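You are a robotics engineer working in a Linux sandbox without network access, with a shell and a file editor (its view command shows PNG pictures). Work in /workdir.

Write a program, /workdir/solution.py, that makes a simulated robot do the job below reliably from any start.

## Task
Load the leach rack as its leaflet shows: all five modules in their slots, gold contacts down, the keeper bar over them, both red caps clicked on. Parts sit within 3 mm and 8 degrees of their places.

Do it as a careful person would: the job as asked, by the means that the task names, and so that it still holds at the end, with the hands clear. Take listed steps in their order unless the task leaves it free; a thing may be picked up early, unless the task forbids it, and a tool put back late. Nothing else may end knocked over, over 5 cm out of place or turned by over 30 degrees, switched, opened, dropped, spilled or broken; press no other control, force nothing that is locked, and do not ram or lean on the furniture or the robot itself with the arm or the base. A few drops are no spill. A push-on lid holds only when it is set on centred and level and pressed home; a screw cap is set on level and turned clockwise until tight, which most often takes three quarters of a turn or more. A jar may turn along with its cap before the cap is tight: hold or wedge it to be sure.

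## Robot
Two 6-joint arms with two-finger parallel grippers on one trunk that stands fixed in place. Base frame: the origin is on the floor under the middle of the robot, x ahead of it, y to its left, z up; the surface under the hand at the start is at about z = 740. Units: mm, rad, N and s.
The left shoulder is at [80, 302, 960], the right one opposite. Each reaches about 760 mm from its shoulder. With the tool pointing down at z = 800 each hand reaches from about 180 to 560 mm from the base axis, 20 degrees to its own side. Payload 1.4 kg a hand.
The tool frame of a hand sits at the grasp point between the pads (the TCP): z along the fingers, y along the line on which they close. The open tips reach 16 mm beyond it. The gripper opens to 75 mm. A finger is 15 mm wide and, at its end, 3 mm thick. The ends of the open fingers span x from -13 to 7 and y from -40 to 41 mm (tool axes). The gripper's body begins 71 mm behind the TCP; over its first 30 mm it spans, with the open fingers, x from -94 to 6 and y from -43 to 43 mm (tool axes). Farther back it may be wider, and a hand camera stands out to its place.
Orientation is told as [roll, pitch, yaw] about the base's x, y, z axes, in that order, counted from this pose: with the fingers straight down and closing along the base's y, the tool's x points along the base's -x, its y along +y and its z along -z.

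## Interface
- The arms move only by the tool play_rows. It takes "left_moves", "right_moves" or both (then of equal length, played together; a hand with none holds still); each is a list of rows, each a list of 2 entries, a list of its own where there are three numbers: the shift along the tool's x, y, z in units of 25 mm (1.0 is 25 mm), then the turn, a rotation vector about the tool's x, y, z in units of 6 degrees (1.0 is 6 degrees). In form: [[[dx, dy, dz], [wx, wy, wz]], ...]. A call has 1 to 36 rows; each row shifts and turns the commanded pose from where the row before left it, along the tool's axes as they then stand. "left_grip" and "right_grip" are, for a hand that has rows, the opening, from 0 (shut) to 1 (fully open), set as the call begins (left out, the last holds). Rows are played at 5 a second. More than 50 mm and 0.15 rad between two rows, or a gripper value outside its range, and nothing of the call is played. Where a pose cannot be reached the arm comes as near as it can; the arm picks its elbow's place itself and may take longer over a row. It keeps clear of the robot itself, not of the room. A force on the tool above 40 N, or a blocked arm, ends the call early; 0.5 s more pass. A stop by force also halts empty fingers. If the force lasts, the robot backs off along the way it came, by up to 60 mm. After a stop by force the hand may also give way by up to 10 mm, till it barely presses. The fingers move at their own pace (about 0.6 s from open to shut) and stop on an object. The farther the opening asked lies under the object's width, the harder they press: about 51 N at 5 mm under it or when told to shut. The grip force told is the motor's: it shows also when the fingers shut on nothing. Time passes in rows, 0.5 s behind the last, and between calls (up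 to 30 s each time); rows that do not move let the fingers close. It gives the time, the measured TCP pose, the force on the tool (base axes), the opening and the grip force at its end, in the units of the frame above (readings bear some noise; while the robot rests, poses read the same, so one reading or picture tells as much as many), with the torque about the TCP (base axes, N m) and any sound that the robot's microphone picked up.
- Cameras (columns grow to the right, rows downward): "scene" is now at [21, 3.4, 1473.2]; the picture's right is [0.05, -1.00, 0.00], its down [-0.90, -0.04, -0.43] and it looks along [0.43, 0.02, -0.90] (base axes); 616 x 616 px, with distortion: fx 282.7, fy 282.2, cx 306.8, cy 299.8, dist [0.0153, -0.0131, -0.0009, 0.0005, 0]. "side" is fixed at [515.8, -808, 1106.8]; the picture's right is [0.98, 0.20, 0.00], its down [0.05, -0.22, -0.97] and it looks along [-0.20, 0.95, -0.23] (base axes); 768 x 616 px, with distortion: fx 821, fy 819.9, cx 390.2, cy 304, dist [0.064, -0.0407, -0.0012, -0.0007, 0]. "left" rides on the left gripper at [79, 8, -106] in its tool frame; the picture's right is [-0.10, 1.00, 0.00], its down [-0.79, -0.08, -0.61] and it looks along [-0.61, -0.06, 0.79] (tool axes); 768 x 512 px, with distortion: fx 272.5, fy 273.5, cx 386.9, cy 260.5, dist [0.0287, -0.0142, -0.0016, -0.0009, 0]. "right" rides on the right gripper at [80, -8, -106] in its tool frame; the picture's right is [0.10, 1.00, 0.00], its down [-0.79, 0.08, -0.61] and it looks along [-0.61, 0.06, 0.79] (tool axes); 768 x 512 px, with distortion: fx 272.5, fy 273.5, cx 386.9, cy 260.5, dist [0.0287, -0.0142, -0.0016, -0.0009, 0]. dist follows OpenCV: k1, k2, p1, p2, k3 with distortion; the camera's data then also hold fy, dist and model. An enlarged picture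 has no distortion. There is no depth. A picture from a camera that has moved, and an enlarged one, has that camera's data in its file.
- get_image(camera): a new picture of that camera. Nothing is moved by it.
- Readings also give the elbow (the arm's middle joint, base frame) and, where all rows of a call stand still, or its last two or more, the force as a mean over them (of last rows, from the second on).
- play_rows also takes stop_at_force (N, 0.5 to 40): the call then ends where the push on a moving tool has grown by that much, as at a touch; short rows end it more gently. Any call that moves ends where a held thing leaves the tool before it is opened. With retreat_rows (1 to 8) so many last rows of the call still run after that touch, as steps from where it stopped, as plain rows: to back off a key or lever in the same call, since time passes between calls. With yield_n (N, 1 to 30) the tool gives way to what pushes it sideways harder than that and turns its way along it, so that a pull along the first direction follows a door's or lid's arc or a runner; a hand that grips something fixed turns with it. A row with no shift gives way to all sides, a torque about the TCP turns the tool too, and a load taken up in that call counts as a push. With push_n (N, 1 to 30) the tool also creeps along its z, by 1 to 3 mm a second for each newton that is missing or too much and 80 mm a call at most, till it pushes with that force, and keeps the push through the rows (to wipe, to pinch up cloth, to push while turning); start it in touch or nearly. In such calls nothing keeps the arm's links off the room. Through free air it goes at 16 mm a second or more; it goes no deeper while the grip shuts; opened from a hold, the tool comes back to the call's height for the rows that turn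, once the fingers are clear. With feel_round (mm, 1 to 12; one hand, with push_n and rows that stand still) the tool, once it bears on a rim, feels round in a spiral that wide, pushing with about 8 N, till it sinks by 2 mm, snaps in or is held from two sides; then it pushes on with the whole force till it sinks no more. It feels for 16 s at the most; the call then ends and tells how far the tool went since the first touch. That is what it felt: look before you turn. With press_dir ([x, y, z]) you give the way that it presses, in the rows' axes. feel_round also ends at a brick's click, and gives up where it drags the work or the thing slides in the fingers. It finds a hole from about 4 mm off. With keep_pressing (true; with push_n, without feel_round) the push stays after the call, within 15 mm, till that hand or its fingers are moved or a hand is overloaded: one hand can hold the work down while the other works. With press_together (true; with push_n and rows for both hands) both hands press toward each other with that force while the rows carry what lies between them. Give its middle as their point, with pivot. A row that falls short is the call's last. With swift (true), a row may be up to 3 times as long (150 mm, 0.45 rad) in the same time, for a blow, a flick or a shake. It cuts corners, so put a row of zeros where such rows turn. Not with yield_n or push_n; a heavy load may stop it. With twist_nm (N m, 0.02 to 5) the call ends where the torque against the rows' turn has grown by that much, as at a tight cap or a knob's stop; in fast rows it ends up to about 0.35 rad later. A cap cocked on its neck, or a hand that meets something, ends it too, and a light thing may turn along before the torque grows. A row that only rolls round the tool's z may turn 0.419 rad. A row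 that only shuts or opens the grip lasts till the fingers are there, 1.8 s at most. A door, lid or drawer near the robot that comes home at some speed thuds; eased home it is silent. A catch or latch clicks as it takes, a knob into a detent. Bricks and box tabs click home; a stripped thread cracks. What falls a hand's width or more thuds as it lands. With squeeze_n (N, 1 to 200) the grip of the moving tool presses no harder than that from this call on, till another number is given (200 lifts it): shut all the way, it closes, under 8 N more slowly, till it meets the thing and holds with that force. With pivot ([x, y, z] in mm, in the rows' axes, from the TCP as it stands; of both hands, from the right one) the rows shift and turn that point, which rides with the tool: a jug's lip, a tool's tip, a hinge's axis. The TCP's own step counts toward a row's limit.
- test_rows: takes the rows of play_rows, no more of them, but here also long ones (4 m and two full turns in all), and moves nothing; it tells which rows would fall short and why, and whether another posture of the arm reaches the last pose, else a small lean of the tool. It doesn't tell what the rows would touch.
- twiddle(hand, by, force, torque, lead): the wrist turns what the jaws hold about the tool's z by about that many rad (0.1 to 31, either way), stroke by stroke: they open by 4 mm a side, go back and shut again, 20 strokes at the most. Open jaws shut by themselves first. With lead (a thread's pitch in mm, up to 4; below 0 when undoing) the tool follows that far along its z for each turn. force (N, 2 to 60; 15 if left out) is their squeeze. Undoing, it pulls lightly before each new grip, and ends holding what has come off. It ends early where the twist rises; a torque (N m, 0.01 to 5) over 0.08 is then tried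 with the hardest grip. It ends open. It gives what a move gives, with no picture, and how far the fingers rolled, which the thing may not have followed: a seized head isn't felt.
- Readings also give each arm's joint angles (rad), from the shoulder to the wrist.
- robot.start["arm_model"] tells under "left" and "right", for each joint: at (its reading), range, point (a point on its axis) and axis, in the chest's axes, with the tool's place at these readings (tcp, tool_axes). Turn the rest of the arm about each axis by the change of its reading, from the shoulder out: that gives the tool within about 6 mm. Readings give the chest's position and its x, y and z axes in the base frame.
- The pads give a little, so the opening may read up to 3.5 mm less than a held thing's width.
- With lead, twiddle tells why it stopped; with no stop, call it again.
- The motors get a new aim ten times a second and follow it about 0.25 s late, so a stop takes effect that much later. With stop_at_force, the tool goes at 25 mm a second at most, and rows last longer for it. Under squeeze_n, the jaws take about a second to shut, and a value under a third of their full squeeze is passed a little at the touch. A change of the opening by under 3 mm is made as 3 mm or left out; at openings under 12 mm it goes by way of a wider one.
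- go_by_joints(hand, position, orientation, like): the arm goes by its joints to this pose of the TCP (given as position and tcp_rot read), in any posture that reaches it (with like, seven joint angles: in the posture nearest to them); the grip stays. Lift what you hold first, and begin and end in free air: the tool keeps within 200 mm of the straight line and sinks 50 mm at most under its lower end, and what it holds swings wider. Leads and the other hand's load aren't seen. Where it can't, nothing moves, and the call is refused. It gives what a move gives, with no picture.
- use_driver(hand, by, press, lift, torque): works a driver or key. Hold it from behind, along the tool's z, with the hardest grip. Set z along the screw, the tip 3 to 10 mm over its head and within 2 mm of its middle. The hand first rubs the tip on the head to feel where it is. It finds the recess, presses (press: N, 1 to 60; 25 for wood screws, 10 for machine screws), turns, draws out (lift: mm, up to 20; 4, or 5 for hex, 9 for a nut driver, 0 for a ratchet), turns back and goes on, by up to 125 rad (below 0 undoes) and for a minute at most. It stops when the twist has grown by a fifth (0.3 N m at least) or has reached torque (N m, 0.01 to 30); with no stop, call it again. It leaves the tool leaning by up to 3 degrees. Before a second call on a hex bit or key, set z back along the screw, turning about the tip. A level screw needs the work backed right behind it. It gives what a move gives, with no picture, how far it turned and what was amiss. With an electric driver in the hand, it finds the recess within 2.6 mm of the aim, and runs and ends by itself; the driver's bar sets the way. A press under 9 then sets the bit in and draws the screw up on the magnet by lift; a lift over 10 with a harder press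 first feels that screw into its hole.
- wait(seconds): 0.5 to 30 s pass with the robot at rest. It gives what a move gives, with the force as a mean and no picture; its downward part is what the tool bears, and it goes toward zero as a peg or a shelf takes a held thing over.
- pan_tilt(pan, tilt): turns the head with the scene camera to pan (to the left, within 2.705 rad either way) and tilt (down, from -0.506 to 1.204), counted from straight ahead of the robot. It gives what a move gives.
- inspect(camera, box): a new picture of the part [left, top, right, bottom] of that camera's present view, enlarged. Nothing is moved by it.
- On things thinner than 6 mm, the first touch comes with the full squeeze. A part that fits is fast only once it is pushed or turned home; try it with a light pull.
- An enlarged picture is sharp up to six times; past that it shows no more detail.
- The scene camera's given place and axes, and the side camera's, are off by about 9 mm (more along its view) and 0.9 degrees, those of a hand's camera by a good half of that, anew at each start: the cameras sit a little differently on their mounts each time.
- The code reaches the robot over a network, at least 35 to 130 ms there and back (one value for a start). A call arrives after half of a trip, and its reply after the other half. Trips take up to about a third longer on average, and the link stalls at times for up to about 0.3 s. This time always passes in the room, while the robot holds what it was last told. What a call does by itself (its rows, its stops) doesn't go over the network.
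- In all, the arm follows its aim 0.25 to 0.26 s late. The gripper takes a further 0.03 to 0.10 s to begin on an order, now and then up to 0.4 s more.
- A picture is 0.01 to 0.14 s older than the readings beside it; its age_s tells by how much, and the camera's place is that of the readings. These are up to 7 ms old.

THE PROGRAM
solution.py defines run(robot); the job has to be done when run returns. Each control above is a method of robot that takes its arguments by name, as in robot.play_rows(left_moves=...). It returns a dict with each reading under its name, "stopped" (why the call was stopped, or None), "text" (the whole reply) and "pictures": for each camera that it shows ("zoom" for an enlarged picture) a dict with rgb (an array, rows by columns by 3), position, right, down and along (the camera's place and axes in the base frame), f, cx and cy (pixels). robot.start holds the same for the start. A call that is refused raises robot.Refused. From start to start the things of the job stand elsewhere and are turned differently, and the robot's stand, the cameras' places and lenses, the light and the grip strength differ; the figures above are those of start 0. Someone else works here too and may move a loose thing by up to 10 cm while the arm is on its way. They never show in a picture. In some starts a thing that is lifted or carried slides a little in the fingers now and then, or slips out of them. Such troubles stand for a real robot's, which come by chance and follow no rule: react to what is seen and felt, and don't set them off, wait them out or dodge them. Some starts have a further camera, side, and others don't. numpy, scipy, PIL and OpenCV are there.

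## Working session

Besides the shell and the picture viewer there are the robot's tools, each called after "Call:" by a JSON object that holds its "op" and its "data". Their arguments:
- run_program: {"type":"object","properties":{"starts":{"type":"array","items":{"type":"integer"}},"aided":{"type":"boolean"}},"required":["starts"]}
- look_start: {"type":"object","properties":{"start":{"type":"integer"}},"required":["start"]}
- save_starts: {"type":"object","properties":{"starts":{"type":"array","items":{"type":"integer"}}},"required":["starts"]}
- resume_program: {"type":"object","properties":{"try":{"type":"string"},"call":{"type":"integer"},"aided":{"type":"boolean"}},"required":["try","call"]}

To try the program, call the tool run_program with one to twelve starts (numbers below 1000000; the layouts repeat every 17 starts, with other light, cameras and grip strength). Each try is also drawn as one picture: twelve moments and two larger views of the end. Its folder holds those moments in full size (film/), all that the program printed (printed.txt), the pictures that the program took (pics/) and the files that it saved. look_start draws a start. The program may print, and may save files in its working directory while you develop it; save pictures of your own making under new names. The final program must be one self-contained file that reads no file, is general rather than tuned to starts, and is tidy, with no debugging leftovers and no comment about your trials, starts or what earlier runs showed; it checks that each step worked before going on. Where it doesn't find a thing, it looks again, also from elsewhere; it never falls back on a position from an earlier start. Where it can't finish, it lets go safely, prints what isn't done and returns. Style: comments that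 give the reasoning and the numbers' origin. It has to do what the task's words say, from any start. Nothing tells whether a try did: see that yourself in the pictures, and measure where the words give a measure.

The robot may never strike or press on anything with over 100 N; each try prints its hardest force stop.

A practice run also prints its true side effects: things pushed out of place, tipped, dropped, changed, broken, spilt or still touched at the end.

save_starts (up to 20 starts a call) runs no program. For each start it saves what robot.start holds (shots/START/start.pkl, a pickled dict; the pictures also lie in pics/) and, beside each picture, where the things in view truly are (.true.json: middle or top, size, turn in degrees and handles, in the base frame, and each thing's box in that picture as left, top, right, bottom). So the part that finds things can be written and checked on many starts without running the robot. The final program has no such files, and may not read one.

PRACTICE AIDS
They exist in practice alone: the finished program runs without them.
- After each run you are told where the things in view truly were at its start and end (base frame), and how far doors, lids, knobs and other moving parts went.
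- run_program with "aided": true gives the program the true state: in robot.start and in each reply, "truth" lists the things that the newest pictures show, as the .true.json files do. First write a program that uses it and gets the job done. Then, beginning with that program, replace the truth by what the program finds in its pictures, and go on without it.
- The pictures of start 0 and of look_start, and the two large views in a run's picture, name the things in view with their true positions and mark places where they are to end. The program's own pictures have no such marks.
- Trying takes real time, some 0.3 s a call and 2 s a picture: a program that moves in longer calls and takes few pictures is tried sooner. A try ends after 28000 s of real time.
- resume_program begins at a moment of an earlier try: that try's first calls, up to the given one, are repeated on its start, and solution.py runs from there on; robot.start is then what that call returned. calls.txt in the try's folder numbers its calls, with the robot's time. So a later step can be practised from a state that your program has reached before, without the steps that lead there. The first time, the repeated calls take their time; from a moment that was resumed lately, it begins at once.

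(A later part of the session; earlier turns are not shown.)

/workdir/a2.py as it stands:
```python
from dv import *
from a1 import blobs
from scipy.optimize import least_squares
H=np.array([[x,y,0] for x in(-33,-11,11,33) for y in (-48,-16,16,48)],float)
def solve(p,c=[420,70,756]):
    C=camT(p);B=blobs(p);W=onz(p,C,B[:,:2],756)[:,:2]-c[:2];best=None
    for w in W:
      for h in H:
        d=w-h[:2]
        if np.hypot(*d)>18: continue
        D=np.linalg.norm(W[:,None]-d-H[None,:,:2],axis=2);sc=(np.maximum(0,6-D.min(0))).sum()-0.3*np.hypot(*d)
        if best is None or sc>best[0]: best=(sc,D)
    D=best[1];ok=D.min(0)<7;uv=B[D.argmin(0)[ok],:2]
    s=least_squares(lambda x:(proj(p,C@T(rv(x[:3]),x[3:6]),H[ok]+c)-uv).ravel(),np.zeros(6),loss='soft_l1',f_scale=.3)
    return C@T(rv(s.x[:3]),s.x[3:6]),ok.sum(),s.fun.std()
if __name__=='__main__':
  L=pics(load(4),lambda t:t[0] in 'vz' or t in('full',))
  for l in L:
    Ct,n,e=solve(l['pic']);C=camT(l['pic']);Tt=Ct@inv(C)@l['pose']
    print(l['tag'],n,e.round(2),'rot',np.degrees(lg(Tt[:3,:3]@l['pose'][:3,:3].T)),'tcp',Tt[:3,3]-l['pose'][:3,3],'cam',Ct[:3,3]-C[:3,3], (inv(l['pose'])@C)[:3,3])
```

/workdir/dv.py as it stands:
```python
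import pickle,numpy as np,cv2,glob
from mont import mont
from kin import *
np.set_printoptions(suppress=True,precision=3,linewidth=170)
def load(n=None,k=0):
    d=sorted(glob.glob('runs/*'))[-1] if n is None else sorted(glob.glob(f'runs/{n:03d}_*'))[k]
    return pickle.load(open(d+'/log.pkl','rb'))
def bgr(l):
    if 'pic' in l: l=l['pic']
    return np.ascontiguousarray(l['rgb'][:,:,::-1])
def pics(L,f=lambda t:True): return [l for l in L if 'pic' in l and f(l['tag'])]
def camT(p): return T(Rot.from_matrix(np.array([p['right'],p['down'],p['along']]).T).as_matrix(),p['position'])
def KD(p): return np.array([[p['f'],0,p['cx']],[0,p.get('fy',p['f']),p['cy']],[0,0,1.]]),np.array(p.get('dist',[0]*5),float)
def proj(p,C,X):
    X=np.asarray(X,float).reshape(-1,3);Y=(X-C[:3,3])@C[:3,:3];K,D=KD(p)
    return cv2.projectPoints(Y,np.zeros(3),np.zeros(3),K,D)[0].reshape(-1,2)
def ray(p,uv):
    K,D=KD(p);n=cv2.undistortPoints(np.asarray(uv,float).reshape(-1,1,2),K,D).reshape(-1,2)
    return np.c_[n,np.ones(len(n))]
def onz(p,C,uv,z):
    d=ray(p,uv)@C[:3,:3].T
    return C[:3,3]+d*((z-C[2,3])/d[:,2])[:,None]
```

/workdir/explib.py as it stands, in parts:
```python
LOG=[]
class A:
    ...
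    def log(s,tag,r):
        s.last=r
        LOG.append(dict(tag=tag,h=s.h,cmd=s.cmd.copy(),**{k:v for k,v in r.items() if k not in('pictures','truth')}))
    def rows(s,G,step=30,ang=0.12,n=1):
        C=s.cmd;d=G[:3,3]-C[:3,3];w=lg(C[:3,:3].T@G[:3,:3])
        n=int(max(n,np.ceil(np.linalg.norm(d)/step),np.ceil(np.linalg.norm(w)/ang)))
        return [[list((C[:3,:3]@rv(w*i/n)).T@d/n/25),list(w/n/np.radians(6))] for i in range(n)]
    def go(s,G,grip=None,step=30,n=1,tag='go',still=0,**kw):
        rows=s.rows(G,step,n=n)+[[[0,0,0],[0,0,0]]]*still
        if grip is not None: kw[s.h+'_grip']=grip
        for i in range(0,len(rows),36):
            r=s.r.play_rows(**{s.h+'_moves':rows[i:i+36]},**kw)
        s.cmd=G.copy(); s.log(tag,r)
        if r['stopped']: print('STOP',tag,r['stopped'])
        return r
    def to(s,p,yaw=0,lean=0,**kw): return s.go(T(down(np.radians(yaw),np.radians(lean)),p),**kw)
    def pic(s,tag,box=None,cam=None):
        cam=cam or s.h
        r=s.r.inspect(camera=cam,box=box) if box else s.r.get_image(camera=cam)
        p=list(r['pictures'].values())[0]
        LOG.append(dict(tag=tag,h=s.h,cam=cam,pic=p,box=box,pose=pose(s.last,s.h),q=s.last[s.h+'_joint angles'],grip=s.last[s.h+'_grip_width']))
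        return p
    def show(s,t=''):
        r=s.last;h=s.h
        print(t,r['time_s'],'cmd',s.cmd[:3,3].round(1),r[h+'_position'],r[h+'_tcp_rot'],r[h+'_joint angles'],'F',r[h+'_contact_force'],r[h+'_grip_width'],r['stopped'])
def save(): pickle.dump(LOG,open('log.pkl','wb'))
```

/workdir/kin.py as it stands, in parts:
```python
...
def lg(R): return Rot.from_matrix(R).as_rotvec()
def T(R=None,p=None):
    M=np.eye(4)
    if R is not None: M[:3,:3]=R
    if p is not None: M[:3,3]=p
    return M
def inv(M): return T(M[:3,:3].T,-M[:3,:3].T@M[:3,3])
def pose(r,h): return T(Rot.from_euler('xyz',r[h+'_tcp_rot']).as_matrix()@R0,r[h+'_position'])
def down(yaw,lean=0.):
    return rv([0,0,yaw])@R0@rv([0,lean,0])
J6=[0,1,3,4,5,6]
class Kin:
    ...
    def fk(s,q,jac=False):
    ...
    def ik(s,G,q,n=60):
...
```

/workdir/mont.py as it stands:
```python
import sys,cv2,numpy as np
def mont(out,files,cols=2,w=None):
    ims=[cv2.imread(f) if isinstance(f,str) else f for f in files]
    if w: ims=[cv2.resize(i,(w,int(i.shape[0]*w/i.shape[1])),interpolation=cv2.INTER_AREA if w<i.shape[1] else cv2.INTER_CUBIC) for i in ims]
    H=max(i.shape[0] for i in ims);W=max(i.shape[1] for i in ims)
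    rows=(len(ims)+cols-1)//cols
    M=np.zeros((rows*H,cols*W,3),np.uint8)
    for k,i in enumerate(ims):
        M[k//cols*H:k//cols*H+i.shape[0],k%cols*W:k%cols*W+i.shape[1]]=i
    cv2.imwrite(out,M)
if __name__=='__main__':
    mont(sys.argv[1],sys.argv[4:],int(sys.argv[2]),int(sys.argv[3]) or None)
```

View /workdir/v/a.png

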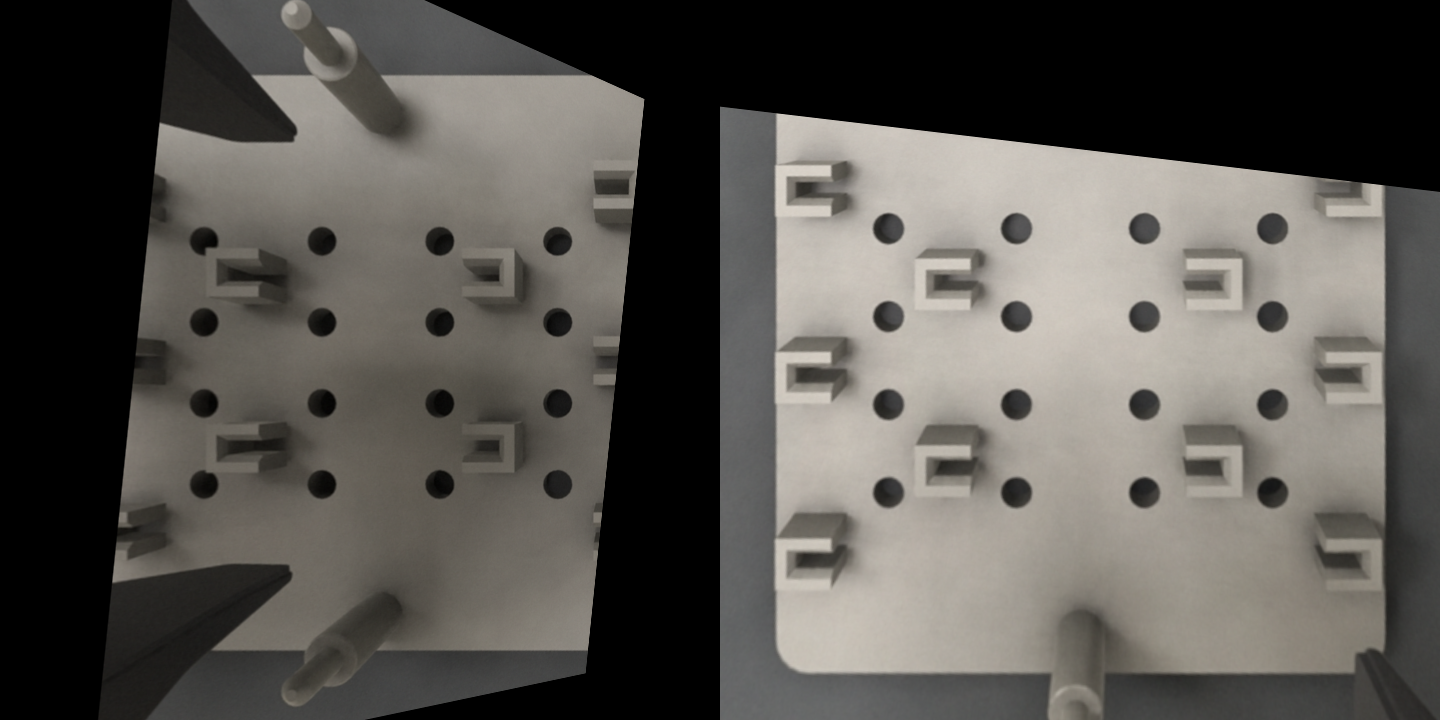

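```bash
cd /workdir; cat > e3.py <<'E'
def run(robot):
    L=A(robot,'left');R=A(robot,'right')
    G=T(down(np.radians(-90),np.radians(-15)),[420,85,840])
    L.go(G,still=2,grip=0); L.show()
    q,e=L.kin.ik(G,np.array(L.last['left_joint angles'])[J6]);print(q,e)
    for j in range(6):
        for d in [0.004]*8+[-0.004]*16+[0.004]*14+[-0.024]:
            q[j]+=d*(2 if j in(1,) else 1.25)
            L.go(L.kin.fk(q),tag=f'j{j}')
            L.pic(f'j{j}') if round(d,3)!=-0.024 and len(LOG)%3==0 else None
    save()
E
cat kin.py explib.py e3.py > solution.py
```

```text
(no output)
```

Call:
{"op": "run_program", "data": {"starts": [17]}}

```text
start 17: the program ran to its end; ended at 190 s after 345 calls; force stops 0; side effects: none; picture: runs/006_start17/film.png
truly, at the start (base frame, mm): scrap module middle [390.0, 205.0, 764.0], turned 0.0 degrees; laptop scrap module middle [430.0, -60.0, 763.0], turned 0.0 degrees; scrap module middle [390.0, 250.0, 764.0], turned 0.0 degrees; laptop scrap module middle [430.0, -105.0, 763.0], turned 0.0 degrees; scrap module middle [390.0, 295.0, 764.0], turned 0.0 degrees; keeper bar middle [275.0, -80.0, 762.0], turned -7.0 degrees; post cap middle [358.0, -68.0, 756.0], turned 126.0 degrees; post cap middle [308.0, 134.0, 757.0], turned 171.0 degrees; folded scrub top middle [409.0, -374.0, 769.0], turned -89.0 degrees; folded scrub top middle [426.0, -369.0, 749.0], turned -91.0 degrees; rack kit board middle [390.0, 70.0, 749.0], turned -90.0 degrees; leach rack middle [420.0, 70.0, 776.0], turned -90.0 degrees; blue scrub top middle [420.0, 535.0, 758.0], its own corners (two of the hem, then the upper outer ends) [[337.0, 731.0, 742.0], [204.0, 380.0, 741.0], [512.0, 314.0, 741.0], [481.0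, 813.0, 747.0]], the middle of its top edge [535.0, 536.0, 752.0], 38% lying open; leach rack leaflet middle [676.0, 71.0, 873.0], turned -80.0 degrees
truly, at the end (base frame, mm): scrap module middle [390.0, 205.0, 764.0], turned 0.0 degrees; laptop scrap module middle [430.0, -60.0, 763.0], turned 0.0 degrees; scrap module middle [390.0, 250.0, 764.0], turned 0.0 degrees; laptop scrap module middle [430.0, -105.0, 763.0], turned 0.0 degrees; scrap module middle [390.0, 295.0, 764.0], turned 0.0 degrees; keeper bar middle [275.0, -80.0, 762.0], turned -7.0 degrees; post cap middle [358.0, -68.0, 756.0], turned 126.0 degrees; post cap middle [308.0, 134.0, 757.0], turned 171.0 degrees; leach rack middle [420.0, 70.0, 776.0], turned -90.0 degrees; rack kit board middle [390.0, 70.0, 749.0], turned -90.0 degrees; folded scrub top middle [409.0, -374.0, 769.0], turned -89.0 degrees; folded scrub top middle [426.0, -369.0, 749.0], turned -91.0 degrees; leach rack leaflet middle [676.0, 71.0, 873.0], turned -80.0 degrees
 3.8 cmd [420.  85. 840.] [418.4, 90.2, 842.7] [0.002, -0.25, -1.56] [0.532, 0.606, 0.0, 1.567, 0.836, 1.358, -1.014] F [-3.8, 3.3, 1.0] 0.0 None
[ 0.53723235  0.61938369  1.55510788  0.83083693  1.34658638 -1.01820371] 7.740126760008852e-06
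```

```bash
cd /workdir; python3 -c "import matplotlib; print(matplotlib.__version__)"; cat > a4.py <<'E'
from dv import *
from a2 import solve
st=pickle.load(open('shots/0/start.pkl','rb'));k=Kin(st,'left')
L=load(6);rows=[];pr=[]
for l in L:
    if 'pic' in l:
        if l['tag'][0]=='j':
            Ct,n,e=solve(l['pic']);C=camT(l['pic']);Tt=Ct@inv(C)@l['pose']
            qm=k.ik(l['pose'],np.array(l['q'])[J6])[0]
            pr.append(np.r_[len(rows)-1,k.ik(Tt,qm)[0]-qm,Tt[:3,3]-l['pose'][:3,3]])
        continue
    if l['tag'][0]!='j': continue
    qr=np.array(l['left_joint angles'])[J6];M=pose(l,'left');qm=k.ik(M,qr)[0];qc=k.ik(l['cmd'],qr)[0]
    J=k.fk(qm,True)[1];tau=J.T@np.r_[np.array(l['left_contact_force'])/1000,l['left_wrist_torque']]
    rows.append(np.r_[int(l['tag'][1]),qc,qm,tau,qr])
np.save('id.npy',np.array(rows));np.save('idp.npy',np.array(pr))
R=np.array(rows);print((R[:,7:13]-R[:,19:25]).mean(0),(R[:,7:13]-R[:,19:25]).std(0))
for j in range(6): print(j,np.polyfit(R[:,1+j]-R[:,7+j],R[:,13+j],1),np.corrcoef(R[:,1+j]-R[:,7+j],R[:,13+j])[0,1])
E
python3 a4.py
```

```text
[-0. -0.  0. -0. -0. -0.] [0.001 0.001 0.001 0.001 0.001 0.001]
0 [-37.937  -0.025] -0.3636479413912713
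1 [-5.095  0.075] -0.08667308926402094
2 [-85.143   0.041] -0.2571150013991225
3 [-78.556  -0.012] -0.44841373629324194
4 [-7.483  0.005] -0.3640338229637224
5 [-15.023   0.001] -0.3435620735285796Traceback (most recent call last):
  File "<string>", line 1, in <module>
    import matplotlib; print(matplotlib.__version__)
    ^^^^^^^^^^^^^^^^^
ModuleNotFoundError: No module named 'matplotlib'
```

```bash
cd /workdir; cat >> dv.py <<'E'
def plot(series,w=560,h=300,title='',line=True):
    im=np.full((h,w,3),255,np.uint8);cols=[(200,0,0),(0,0,220),(0,150,0),(0,140,220),(180,0,180),(0,0,0)]
    xs=np.concatenate([np.asarray(s[0],float) for s in series]);ys=np.concatenate([np.asarray(s[1],float) for s in series])
    x0,x1,y0,y1=xs.min(),xs.max()+1e-9,ys.min(),ys.max()+1e-9
    f=lambda x,y:(int(50+(x-x0)/(x1-x0)*(w-60)),int(h-20-(y-y0)/(y1-y0)*(h-40)))
    for t in np.linspace(0,1,5):
        y=y0+t*(y1-y0);x=x0+t*(x1-x0);cv2.line(im,f(x0,y),f(x1,y),(225,225,225));cv2.line(im,f(x,y0),f(x,y1),(225,225,225))
        cv2.putText(im,'%.3g'%y,(0,f(x0,y)[1]+4),0,.38,(0,0,0));cv2.putText(im,'%.3g'%x,(f(x,y0)[0]-22,h-4),0,.38,(0,0,0))
    for s,c in zip(series,cols*5):
        P=[f(x,y) for x,y in zip(s[0],s[1])]
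        for i,p in enumerate(P):
            cv2.circle(im,p,2,c,-1)
            if i and line: cv2.line(im,P[i-1],p,c,1,cv2.LINE_AA)
    cv2.putText(im,title,(55,13),0,.45,(0,0,0));return im
E
python3 - <<'E'
from dv import *
R=np.load('id.npy');P=np.load('idp.npy');ims=[]
for j in range(6):
    r=R[R[:,0]==j];c=r[:,1+j]-r[:,1+j].mean();m=r[:,7+j]-r[:,1+j].mean()
    ims.append(plot([(c*1e3,m*1e3)],title=f'j{j+1} meas vs cmd mrad',h=240))
    ims.append(plot([((c-m)*1e3,r[:,13+j])],title='tau vs err',line=False,h=240))
    p=P[R[P[:,0].astype(int),0]==j]
    ims.append(plot([(p[:,0],p[:,7+a]-P[:,7+a].mean()) for a in range(3)],title='true-read tcp xyz (b,r,g)',h=240))
mont('v/a.png',ims,3)
print(P[:,7:].mean(0),P[:,1:7].mean(0),P[:,1:7].std(0))
E
```

```text
[-3.378  3.424  1.25 ] [ 0.009 -0.037  0.056 -0.037  0.027 -0.02 ] [0.002 0.001 0.002 0.001 0.001 0.001]
```

View /workdir/v/a.png

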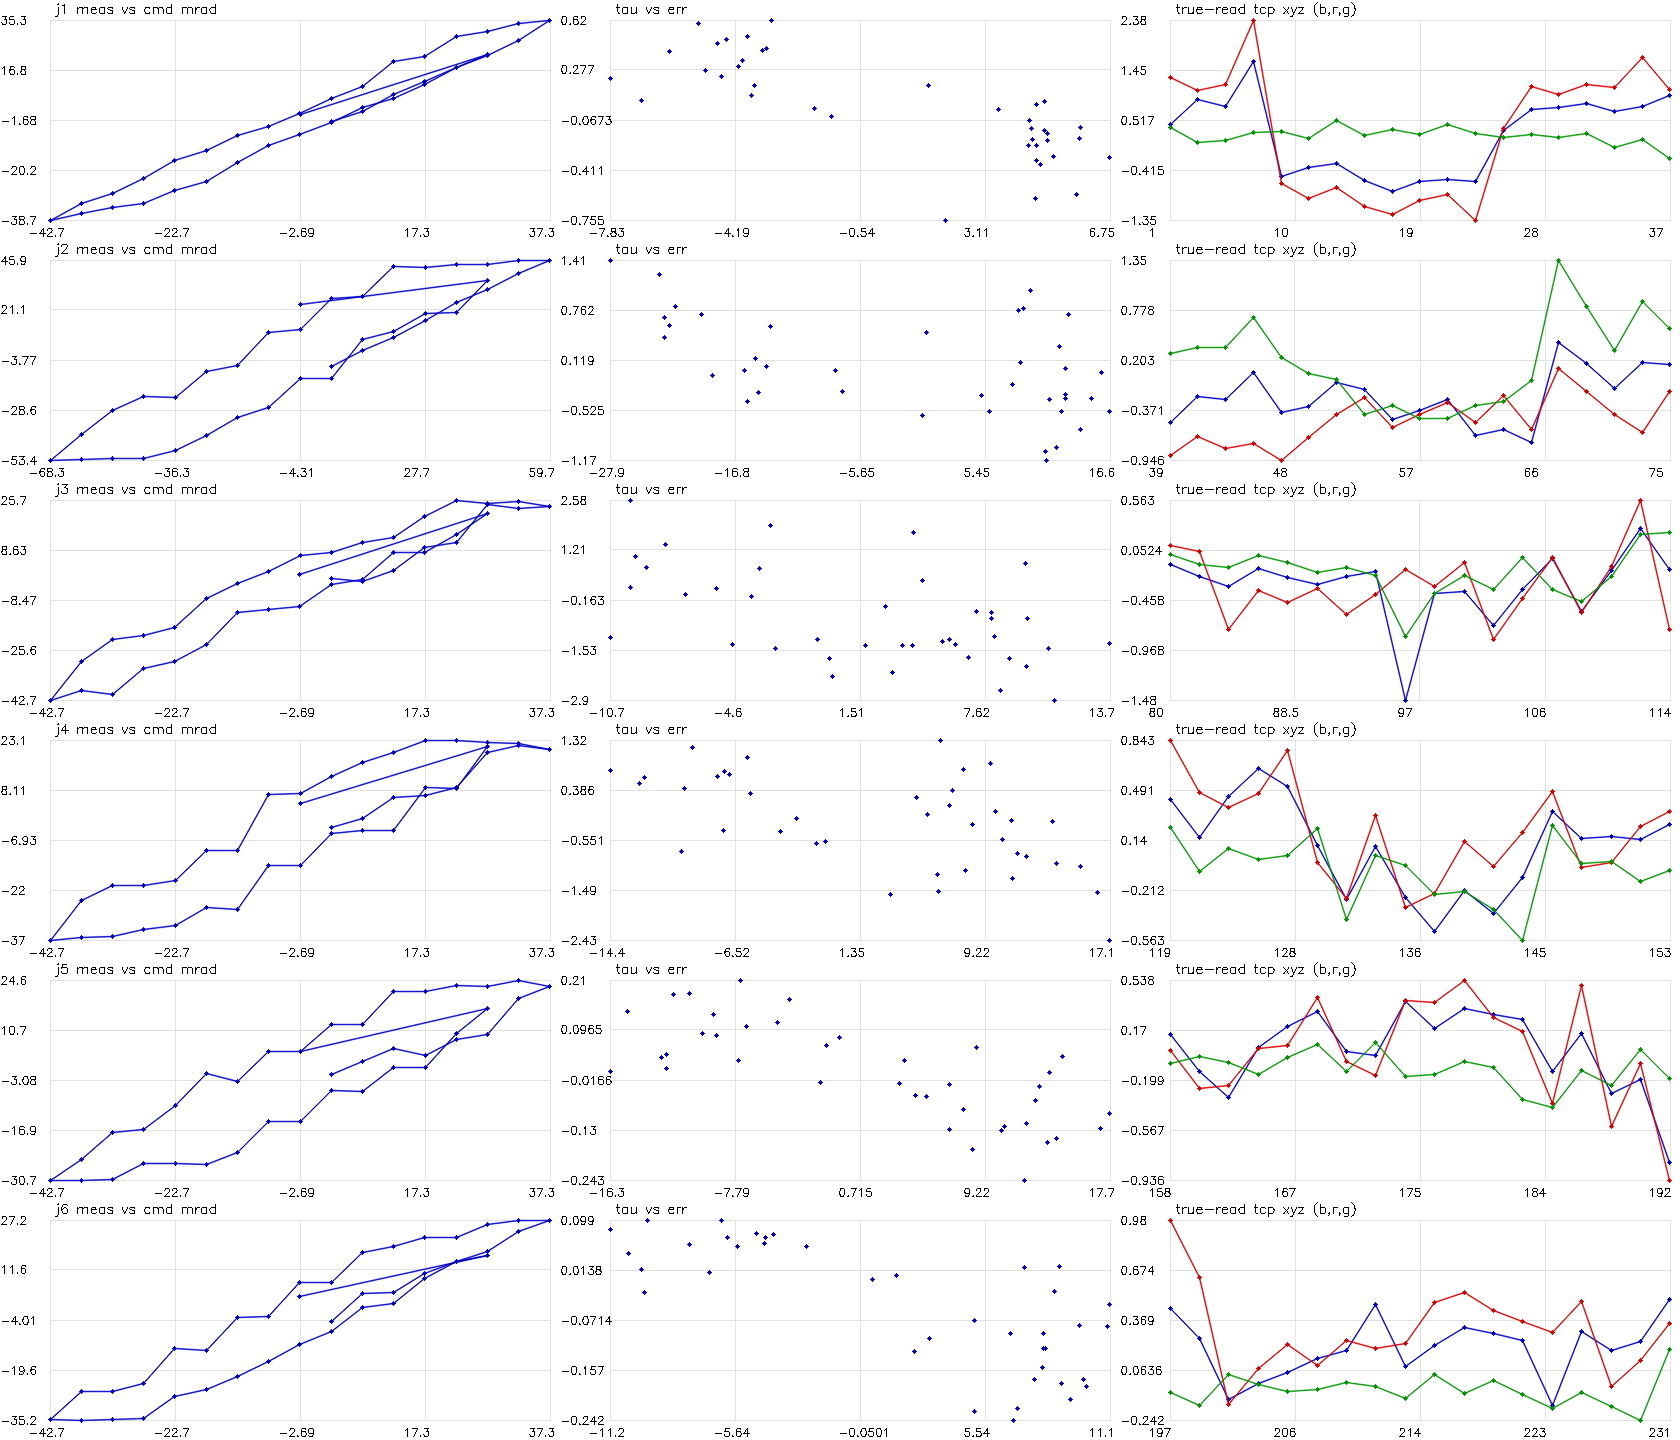

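```bash
cd /workdir; cat > e4.py <<'E'
def run(robot):
    L=A(robot,'left');rng=np.random.default_rng(1)
    G=T(down(np.radians(-90),np.radians(-15)),[440,85,850])
    L.go(G,still=2,grip=0)
    q0,e=L.kin.ik(G,np.array(L.last['left_joint angles'])[J6])
    def path(qs,tag):
        rows=[]
        for q in qs:
            G=L.kin.fk(q);rows+=L.rows(G,step=45,ang=.14);L.cmd=G
        r=robot.play_rows(left_moves=rows);L.log(tag,r)
        qr=np.array(r['left_joint angles'])[J6]
        return L.kin.ik(pose(r,'left'),qr)[0]-qs[-1]
    for name,amp,n,still in(('a',.04,1,0),('b',.04,1,2),('c',.04,3,1),('d',.025,2,1)):
      for sg in(1,-1):
        E=[]
        for i in range(8):
            q=q0+rng.normal(0,.008,6);d=sg*amp*np.array([.6,1.3,1,-1,1,1])
            E.append(path([q-d,q-d]+[q-d*(1-(k+1)/n) for k in range(n)]+[q]*still,name))
        E=np.array(E)*1e3;print(name,sg,E.mean(0).round(1),E.std(0).round(1))
    # dither
    for name,seq in(('e',[1,-.8,.6,-.45,.3,-.2,.1,0]),('f',[1,1,-.75,-.75,.55,.55,-.4,-.4,.3,.3,-.2,-.2,0])):
        E=[]
        for i in range(8):
            q=q0+rng.normal(0,.008,6);d=.03*np.array([.4,1.3,.8,-1,1,.8])
            E.append(path([q+d*s for s in seq],name))
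        E=np.array(E)*1e3;print(name,E.mean(0).round(1),E.std(0).round(1))
    save()
E
cat kin.py explib.py e4.py > solution.py
```

```text
(no output)
```

Call:
{"op": "run_program", "data": {"starts": [17,9,15]}}

```text
start 17: the program ran to its end; ended at 144 s after 81 calls; force stops 0; side effects: none; picture: runs/007_start17/film.png
truly, at the start (base frame, mm): scrap module middle [390.0, 205.0, 764.0], turned 0.0 degrees; laptop scrap module middle [430.0, -60.0, 763.0], turned 0.0 degrees; scrap module middle [390.0, 250.0, 764.0], turned 0.0 degrees; laptop scrap module middle [430.0, -105.0, 763.0], turned 0.0 degrees; scrap module middle [390.0, 295.0, 764.0], turned 0.0 degrees; keeper bar middle [275.0, -80.0, 762.0], turned -7.0 degrees; post cap middle [358.0, -68.0, 756.0], turned 126.0 degrees; post cap middle [308.0, 134.0, 757.0], turned 171.0 degrees; folded scrub top middle [409.0, -374.0, 769.0], turned -89.0 degrees; folded scrub top middle [426.0, -369.0, 749.0], turned -91.0 degrees; rack kit board middle [390.0, 70.0, 749.0], turned -90.0 degrees; leach rack middle [420.0, 70.0, 776.0], turned -90.0 degrees; blue scrub top middle [420.0, 535.0, 758.0], its own corners (two of the hem, then the upper outer ends) [[337.0, 731.0, 742.0], [204.0, 380.0, 741.0], [512.0, 314.0, 741.0], [481.0, 813.0, 747.0]], the middle of its top edge [535.0, 536.0, 752.0], 38% lying open; leach rack leaflet middle [676.0, 71.0, 873.0], turned -80.0 degrees
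truly, at the end (base frame, mm): scrap module middle [390.0, 205.0, 764.0], turned 0.0 degrees; laptop scrap module middle [430.0, -60.0, 763.0], turned 0.0 degrees; scrap module middle [390.0, 250.0, 764.0], turned 0.0 degrees; laptop scrap module middle [430.0, -105.0, 763.0], turned 0.0 degrees; scrap module middle [390.0, 295.0, 764.0], turned 0.0 degrees; keeper bar middle [275.0, -80.0, 762.0], turned -7.0 degrees; post cap middle [358.0, -68.0, 756.0], turned 126.0 degrees; post cap middle [308.0, 134.0, 757.0], turned 171.0 degrees; leach rack middle [420.0, 70.0, 776.0], turned -90.0 degrees; rack kit board middle [390.0, 70.0, 749.0], turned -90.0 degrees; folded scrub top middle [409.0, -374.0, 769.0], turned -89.0 degrees; leach rack leaflet middle [676.0, 71.0, 873.0], turned -80.0 degrees; folded scrub top middle [426.0, -369.0, 749.0], turned -91.0 degrees
a 1 [ -3.9 -17.4 -13.2   7.4  -8.1  -6.4] [1.9 4.1 3.5 4.5 1.6 2.4]
a -1 [ 7.2 23.9 11.2 -6.5  8.8  7.4] [2.8 3.2 4.2 4.5 2.2 3. ]
b 1 [ -4.8 -13.4 -11.5   6.2  -9.7  -7.4] [1.9 6.3 8.9 6.3 1.6 2.8]
b -1 [ 4.3 19.9 16.7 -9.4  8.   4.7] [2.4 5.6 7.2 7.4 1.3 3.3]
c 1 [ -5.5 -16.5  -1.9   3.6 -13.   -8.9] [1.4 2.9 5.9 5.5 1.4 2.3]
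c -1 [ 3.  18.7 12.9 -9.6  9.   3.1] [1.  2.4 2.4 1.8 1.6 1.4]
d 1 [ -5.6 -14.3  -2.3   3.5 -10.4  -9.7] [1.4 3.7 4.5 2.9 2.4 3. ]
d -1 [ 3.2 13.6 10.9 -5.9  8.9  4.4] [1.6 4.4 2.3 2.9 3.  2.7]
e [-0.2  0.4  3.8 -0.1 -0.5 -0.5] [1.6 3.3 3.5 3.2 1.5 2.7]
f [ 0.6 -1.8  3.6  1.8  0.7 -1.4] [2.  2.9 3.3 3.5 2.6 1.9]

start 9: the program ran to its end; ended at 146 s after 81 calls; force stops 0; side effects: none; picture: runs/007_start9/film.png
truly, at the start (base frame, mm): scrap module middle [440.0, 155.0, 764.0], turned 0.0 degrees; laptop scrap module middle [480.0, -110.0, 763.0], turned 0.0 degrees; scrap module middle [440.0, 200.0, 764.0], turned 0.0 degrees; laptop scrap module middle [480.0, -155.0, 763.0], turned 0.0 degrees; scrap module middle [440.0, 245.0, 764.0], turned 0.0 degrees; keeper bar middle [470.0, -212.0, 762.0], turned -90.0 degrees; post cap middle [346.0, 58.0, 757.0], turned 60.0 degrees; post cap middle [359.0, 8.0, 756.0], turned -62.0 degrees; folded scrub top middle [459.0, -424.0, 769.0], turned -89.0 degrees; folded scrub top middle [476.0, -419.0, 749.0], turned -91.0 degrees; blue scrub top middle [470.0, 485.0, 758.0], its own corners (two of the hem, then the upper outer ends) [[387.0, 681.0, 742.0], [254.0, 330.0, 741.0], [563.0, 264.0, 741.0], [531.0, 763.0, 747.0]], the middle of its top edge [585.0, 486.0, 752.0], 38% lying open; rack kit board middle [440.0, 20.0, 749.0], turned -90.0 degrees; leach rack middle [470.0, 20.0, 776.0], turned -90.0 degrees
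truly, at the end (base frame, mm): scrap module middle [440.0, 155.0, 764.0], turned 0.0 degrees; laptop scrap module middle [480.0, -110.0, 763.0], turned 0.0 degrees; scrap module middle [440.0, 200.0, 764.0], turned 0.0 degrees; laptop scrap module middle [480.0, -155.0, 763.0], turned 0.0 degrees; scrap module middle [440.0, 245.0, 764.0], turned 0.0 degrees; keeper bar middle [470.0, -212.0, 762.0], turned -90.0 degrees; post cap middle [346.0, 58.0, 757.0], turned 60.0 degrees; post cap middle [359.0, 8.0, 756.0], turned -62.0 degrees; leach rack middle [470.0, 20.0, 776.0], turned -90.0 degrees; rack kit board middle [440.0, 20.0, 749.0], turned -90.0 degrees; folded scrub top middle [459.0, -424.0, 769.0], turned -89.0 degrees; folded scrub top middle [476.0, -419.0, 749.0], turned -91.0 degrees; leach rack leaflet middle [722.0, -9.0, 873.0], turned -82.0 degrees; blue scrub top middle [470.0, 485.0, 758.0], its own corners (two of the hem, then the upper outer ends) [[387.0, 681.0, 742.0], [254.0, 330.0, 741.0], [563.0, 264.0, 741.0], [531.0, 763.0, 747.0]], the middle of its top edge [585.0, 486.0, 752.0], 38% lying open
a 1 [ -5.8 -21.4  -6.8   3.3  -6.9  -8.3] [1.9 1.6 3.8 4.3 2.5 1.4]
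a -1 [ 5.5 21.1 14.2 -5.5  6.2  6. ] [0.9 3.9 5.5 4.5 1.9 1.9]
b 1 [ -3.8 -19.4  -2.8  -0.2  -6.8  -5.2] [1.7 4.9 7.2 5.9 2.  3. ]
b -1 [ 3.1 18.6 16.3 -7.2  6.6  3.6] [1.1 3.8 5.  4.5 1.3 2.1]
c 1 [ -3.5 -18.6  -0.7   2.4 -10.6  -7.5] [1.1 3.3 5.2 5.1 2.  2.1]
c -1 [  4.1  17.1  17.1 -11.7   7.8   7.4] [1.3 3.9 6.5 5.2 2.5 1.5]
d 1 [ -3.2 -16.9   0.1   2.3  -7.5  -6.4] [1.  2.1 2.6 2.2 1.9 2.2]
d -1 [ 4.6 12.  14.6 -8.2  8.6  6. ] [1.4 3.1 3.8 3.6 2.4 2.2]
e [ 1.  -0.8  7.9 -3.7  0.1 -1. ] [0.8 2.8 2.5 3.4 1.7 1.1]
f [ 0.  -3.8  9.6 -2.3 -0.2  0.8] [1.3 2.7 3.3 2.8 2.2 1.6]

start 15: the program ran to its end; ended at 149 s after 81 calls; force stops 0; side effects: none; picture: runs/007_start15/film.png
truly, at the start (base frame, mm): scrap module middle [440.0, 205.0, 764.0], turned 0.0 degrees; laptop scrap module middle [480.0, -60.0, 763.0], turned 0.0 degrees; scrap module middle [440.0, 250.0, 764.0], turned 0.0 degrees; laptop scrap module middle [480.0, -105.0, 763.0], turned 0.0 degrees; scrap module middle [440.0, 295.0, 764.0], turned 0.0 degrees; keeper bar middle [470.0, -162.0, 762.0], turned -90.0 degrees; post cap middle [412.0, -41.0, 756.0], turned -77.0 degrees; post cap middle [350.0, 1.0, 756.0], turned -84.0 degrees; folded scrub top middle [459.0, -374.0, 769.0], turned -89.0 degrees; folded scrub top middle [476.0, -369.0, 749.0], turned -91.0 degrees; rack kit board middle [440.0, 70.0, 749.0], turned -90.0 degrees; leach rack middle [470.0, 70.0, 776.0], turned -90.0 degrees; blue scrub top middle [470.0, 535.0, 758.0], its own corners (two of the hem, then the upper outer ends) [[387.0, 731.0, 742.0], [254.0, 380.0, 741.0], [563.0, 314.0, 741.0], [531.0, 813.0, 747.0]], the middle of its top edge [585.0, 535.0, 752.0], 38% lying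 open
truly, at the end (base frame, mm): scrap module middle [440.0, 205.0, 764.0], turned 0.0 degrees; laptop scrap module middle [480.0, -60.0, 763.0], turned 0.0 degrees; scrap module middle [440.0, 250.0, 764.0], turned 0.0 degrees; laptop scrap module middle [480.0, -105.0, 763.0], turned 0.0 degrees; scrap module middle [440.0, 295.0, 764.0], turned 0.0 degrees; keeper bar middle [470.0, -162.0, 762.0], turned -90.0 degrees; post cap middle [412.0, -41.0, 756.0], turned -77.0 degrees; post cap middle [350.0, 1.0, 756.0], turned -84.0 degrees; leach rack middle [470.0, 70.0, 776.0], turned -90.0 degrees; rack kit board middle [440.0, 70.0, 749.0], turned -90.0 degrees; folded scrub top middle [459.0, -374.0, 769.0], turned -89.0 degrees; folded scrub top middle [476.0, -369.0, 749.0], turned -91.0 degrees; leach rack leaflet middle [711.0, 72.0, 873.0], turned -87.0 degrees
a 1 [ -5.7 -19.8  -2.1   0.4  -8.4  -6.1] [1.7 4.4 8.5 3.8 2.  2.6]
a -1 [ 7.9 16.5 16.9 -4.6  7.5  8.5] [3.8 3.9 6.7 2.9 2.3 5.6]
b 1 [ -4.9 -19.1   3.   -2.7  -8.6  -4.9] [3.6 5.7 8.3 6.3 1.7 2.7]
b -1 [  4.   19.1  24.2 -16.3   8.3   3.8] [1.5 4.7 7.1 3.8 1.5 2.6]
c 1 [ -5.8 -19.   -1.6   6.8 -12.   -7.3] [2.6 3.7 7.7 5.2 3.1 2.7]
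c -1 [ 3.8 15.7 11.5 -8.5  8.7  5.5] [1.  3.3 3.5 2.3 1.5 1.1]
d 1 [ -4.6 -13.4   1.3   2.5 -10.6  -8.2] [3.1 5.1 7.9 6.3 2.8 2.6]
d -1 [ 2.8 11.9 15.  -8.   8.4  4.3] [3.1 6.8 5.1 3.4 1.5 3.5]
e [-1.  -2.8  9.6 -2.6 -0.3 -1.2] [1.7 3.8 6.2 3.  1.7 2.1]
f [-0.3 -3.6  8.6 -2.2 -1.6 -0.6] [1.7 5.5 5.5 4.1 1.  1.9]
```

```bash
cd /workdir; python3 - <<'E'
from dv import *
st=pickle.load(open('shots/0/start.pkl','rb'));k=Kin(st,'left')
for n in range(3):
    L=load(7,n)[1:]
    for g in range(10):
        E=[]
        for l in L[g*8:g*8+8]:
            M=pose(l,'left');E.append(np.r_[M[:3,3]-l['cmd'][:3,3],np.degrees(lg(M[:3,:3]@l['cmd'][:3,:3].T))])
        E=np.array(E);print(l['tag'],E.mean(0).round(1),E.std(0).round(2))
L=load(7,2)[1:]
for l in L[16:24]:
    qr=np.array(l['left_joint angles'])[J6];qc=k.ik(l['cmd'],qr)[0];print(qc,((qr-qc)*1e3).round(0),l['left_contact_force'],l['left_mean force'],l['left_wrist_torque'])
E
```

```text
a [ 3.1 -0.4  8.8 -1.  -0.9 -0.1] [1.78 1.2  0.75 0.13 0.22 0.13]
a [ -6.8   1.2 -11.    1.2   1.3   0.1] [1.64 1.14 1.04 0.1  0.17 0.14]
b [ 2.  -0.3  7.3 -1.  -0.8 -0.1] [1.39 1.32 1.8  0.14 0.22 0.17]
b [ -5.5   2.6 -13.8   1.2   1.2   0. ] [0.99 1.01 0.8  0.1  0.14 0.12]
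c [ 1.3  0.   8.3 -1.  -0.5 -0.2] [1.1  0.7  1.1  0.15 0.09 0.08]
c [-3.2  1.5 -9.3  1.   0.8  0.2] [0.81 0.66 1.25 0.12 0.15 0.07]
d [ 0.8 -0.   5.3 -0.8 -0.3 -0.3] [1.77 0.99 2.59 0.25 0.31 0.15]
d [-3.8  2.3 -8.6  1.   0.8  0.1] [0.99 1.31 2.39 0.13 0.28 0.13]
e [-1.6  1.4 -1.2  0.1  0.2 -0. ] [0.77 1.04 1.21 0.15 0.15 0.1 ]
f [-1.6  0.8 -0.6 -0.   0.2 -0. ] [1.07 0.86 2.26 0.16 0.29 0.09]
a [ 4.  -1.7 10.6 -1.  -1.  -0.2] [0.76 0.98 2.27 0.14 0.17 0.13]
a [ -5.3   1.  -12.6   1.3   1.3   0.1] [0.81 0.89 1.79 0.16 0.18 0.13]
b [ 3.5 -1.3  8.5 -1.  -0.8 -0.2] [1.46 0.75 1.82 0.07 0.14 0.14]
b [ -5.1   2.1 -12.3   1.2   1.2   0.1] [1.27 1.54 2.67 0.14 0.3  0.11]
c [ 1.7 -0.5  7.3 -1.1 -0.5 -0.3] [0.67 0.66 1.18 0.12 0.13 0.13]
c [ -3.4   2.1 -10.9   1.1   0.9   0.1] [0.31 0.44 0.56 0.1  0.09 0.05]
d [ 2.  -0.1  6.5 -0.9 -0.5 -0.3] [0.83 0.74 1.99 0.16 0.25 0.15]
d [-3.3  1.9 -8.3  1.   0.7  0.1] [0.54 0.37 2.01 0.13 0.24 0.16]
e [-1.   0.6 -1.1  0.1  0.2 -0. ] [0.67 0.69 1.16 0.14 0.12 0.13]
f [-1.2  0.6 -0.2  0.1  0.1 -0.1] [0.5  1.15 0.79 0.19 0.1  0.13]
a [ 4.1 -0.5 10.7 -1.  -1.2 -0.2] [0.33 0.91 0.72 0.14 0.14 0.09]
a [ -5.9   1.6 -12.2   1.2   1.4   0.1] [0.79 0.54 1.47 0.13 0.18 0.13]
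b [ 3.  -1.   8.9 -1.  -1.  -0.1] [0.81 0.77 1.44 0.16 0.19 0.12]
b [ -5.1   2.5 -11.7   1.1   1.3   0.1] [0.71 0.48 1.85 0.1  0.17 0.14]
c [ 1.5 -1.   7.9 -1.  -0.7 -0.3] [0.37 0.33 0.45 0.08 0.18 0.1 ]
c [ -4.5   1.8 -11.3   1.    1.    0.2] [0.54 0.39 0.43 0.13 0.15 0.07]
d [ 1.4 -0.4  7.  -0.8 -0.6 -0.2] [0.68 0.61 1.3  0.1  0.2  0.13]
d [-4.1  1.5 -8.6  1.   0.8  0.1] [0.81 0.45 1.73 0.21 0.15 0.1 ]
e [-1.5  0.4 -1.6  0.1  0.1 -0.1] [0.52 0.64 0.95 0.17 0.13 0.06]
f [-1.9  1.  -0.8  0.1  0.2  0. ] [0.84 0.75 1.02 0.2  0.18 0.07]
[ 0.513  0.674  1.412  0.917  1.338 -1.035] [ -5. -21.  -2.   3.  -5.  -9.] [0.6, 0.1, 3.1] [1.87, 0.13, 3.32] [-0.02, 0.08, -0.05]
[ 0.513  0.679  1.433  0.917  1.336 -1.054] [ -7. -16. -12.  10.  -8.  -9.] [0.6, 1.1, 2.8] [-0.5, 1.18, 2.92] [-0.02, 0.05, 0.0]
[ 0.528  0.672  1.417  0.916  1.342 -1.035] [ -3. -14.   4.  -8.  -7.  -2.] [-3.9, 2.5, 0.4] [-0.66, 1.4, 2.04] [-0.09, -0.03, -0.1]
[ 0.514  0.673  1.417  0.918  1.335 -1.037] [ -6. -25.   2.  -5. -10.  -3.] [0.2, 1.1, 2.5] [1.24, 0.39, 3.27] [-0.02, 0.04, -0.04]
[ 0.526  0.661  1.403  0.919  1.364 -1.05 ] [ -4. -12. -15.   6.  -8.  -4.] [0.2, 0.1, 3.0] [-1.2, 1.37, 2.23] [-0.03, 0.03, -0.05]
[ 0.504  0.678  1.416  0.91   1.341 -1.038] [ -1. -20.  -4.  -2.  -8.  -4.] [-0.7, -0.3, 2.6] [0.76, 0.62, 3.06] [-0.01, 0.08, -0.04]
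[ 0.511  0.675  1.422  0.908  1.341 -1.05 ] [ -7. -22.   0.   1.  -9.  -8.] [0.9, 1.2, 2.0] [1.58, 0.45, 3.3] [-0.05, 0.04, -0.04]
[ 0.514  0.664  1.414  0.926  1.343 -1.042] [ -3. -23.   3.  -3.  -3.  -2.] [1.2, 0.8, 2.3] [1.96, -0.11, 2.57] [-0.02, 0.02, -0.07]
```

```bash
cd /workdir; cat > e5.py <<'E'
def run(robot):
    L=A(robot,'left');R=A(robot,'right')
    c=[t for t in robot.start['truth'] if t['name']=='leach rack'][0]['centre']
    for a,b,sg in((L,R,1),(R,L,-1)):
        b.to([300,-sg*380,960],0)
        a.to([c[0]+20,c[1]+sg*5,860],0,-10,still=2)
        for g in(1,.66,.33,0):
            a.go(a.cmd,grip=g,still=5);a.pic(f'g{g}')
            if g in(1,0) and sg==1:
                for bx in([130,200,386,440],[420,200,676,440]) if g else ([260,200,516,400],): a.pic('z',bx)
            if g==1 and sg==1:
                b.to([c[0]-60,c[1]-230,870],90,-25,still=2);b.pic('other');b.to([300,-380,960],0)
        a.go(a.cmd,grip=1)
        a.to([300,sg*380,960],0)
    save()
E
cat kin.py explib.py e5.py > solution.py
```

```text
(no output)
```

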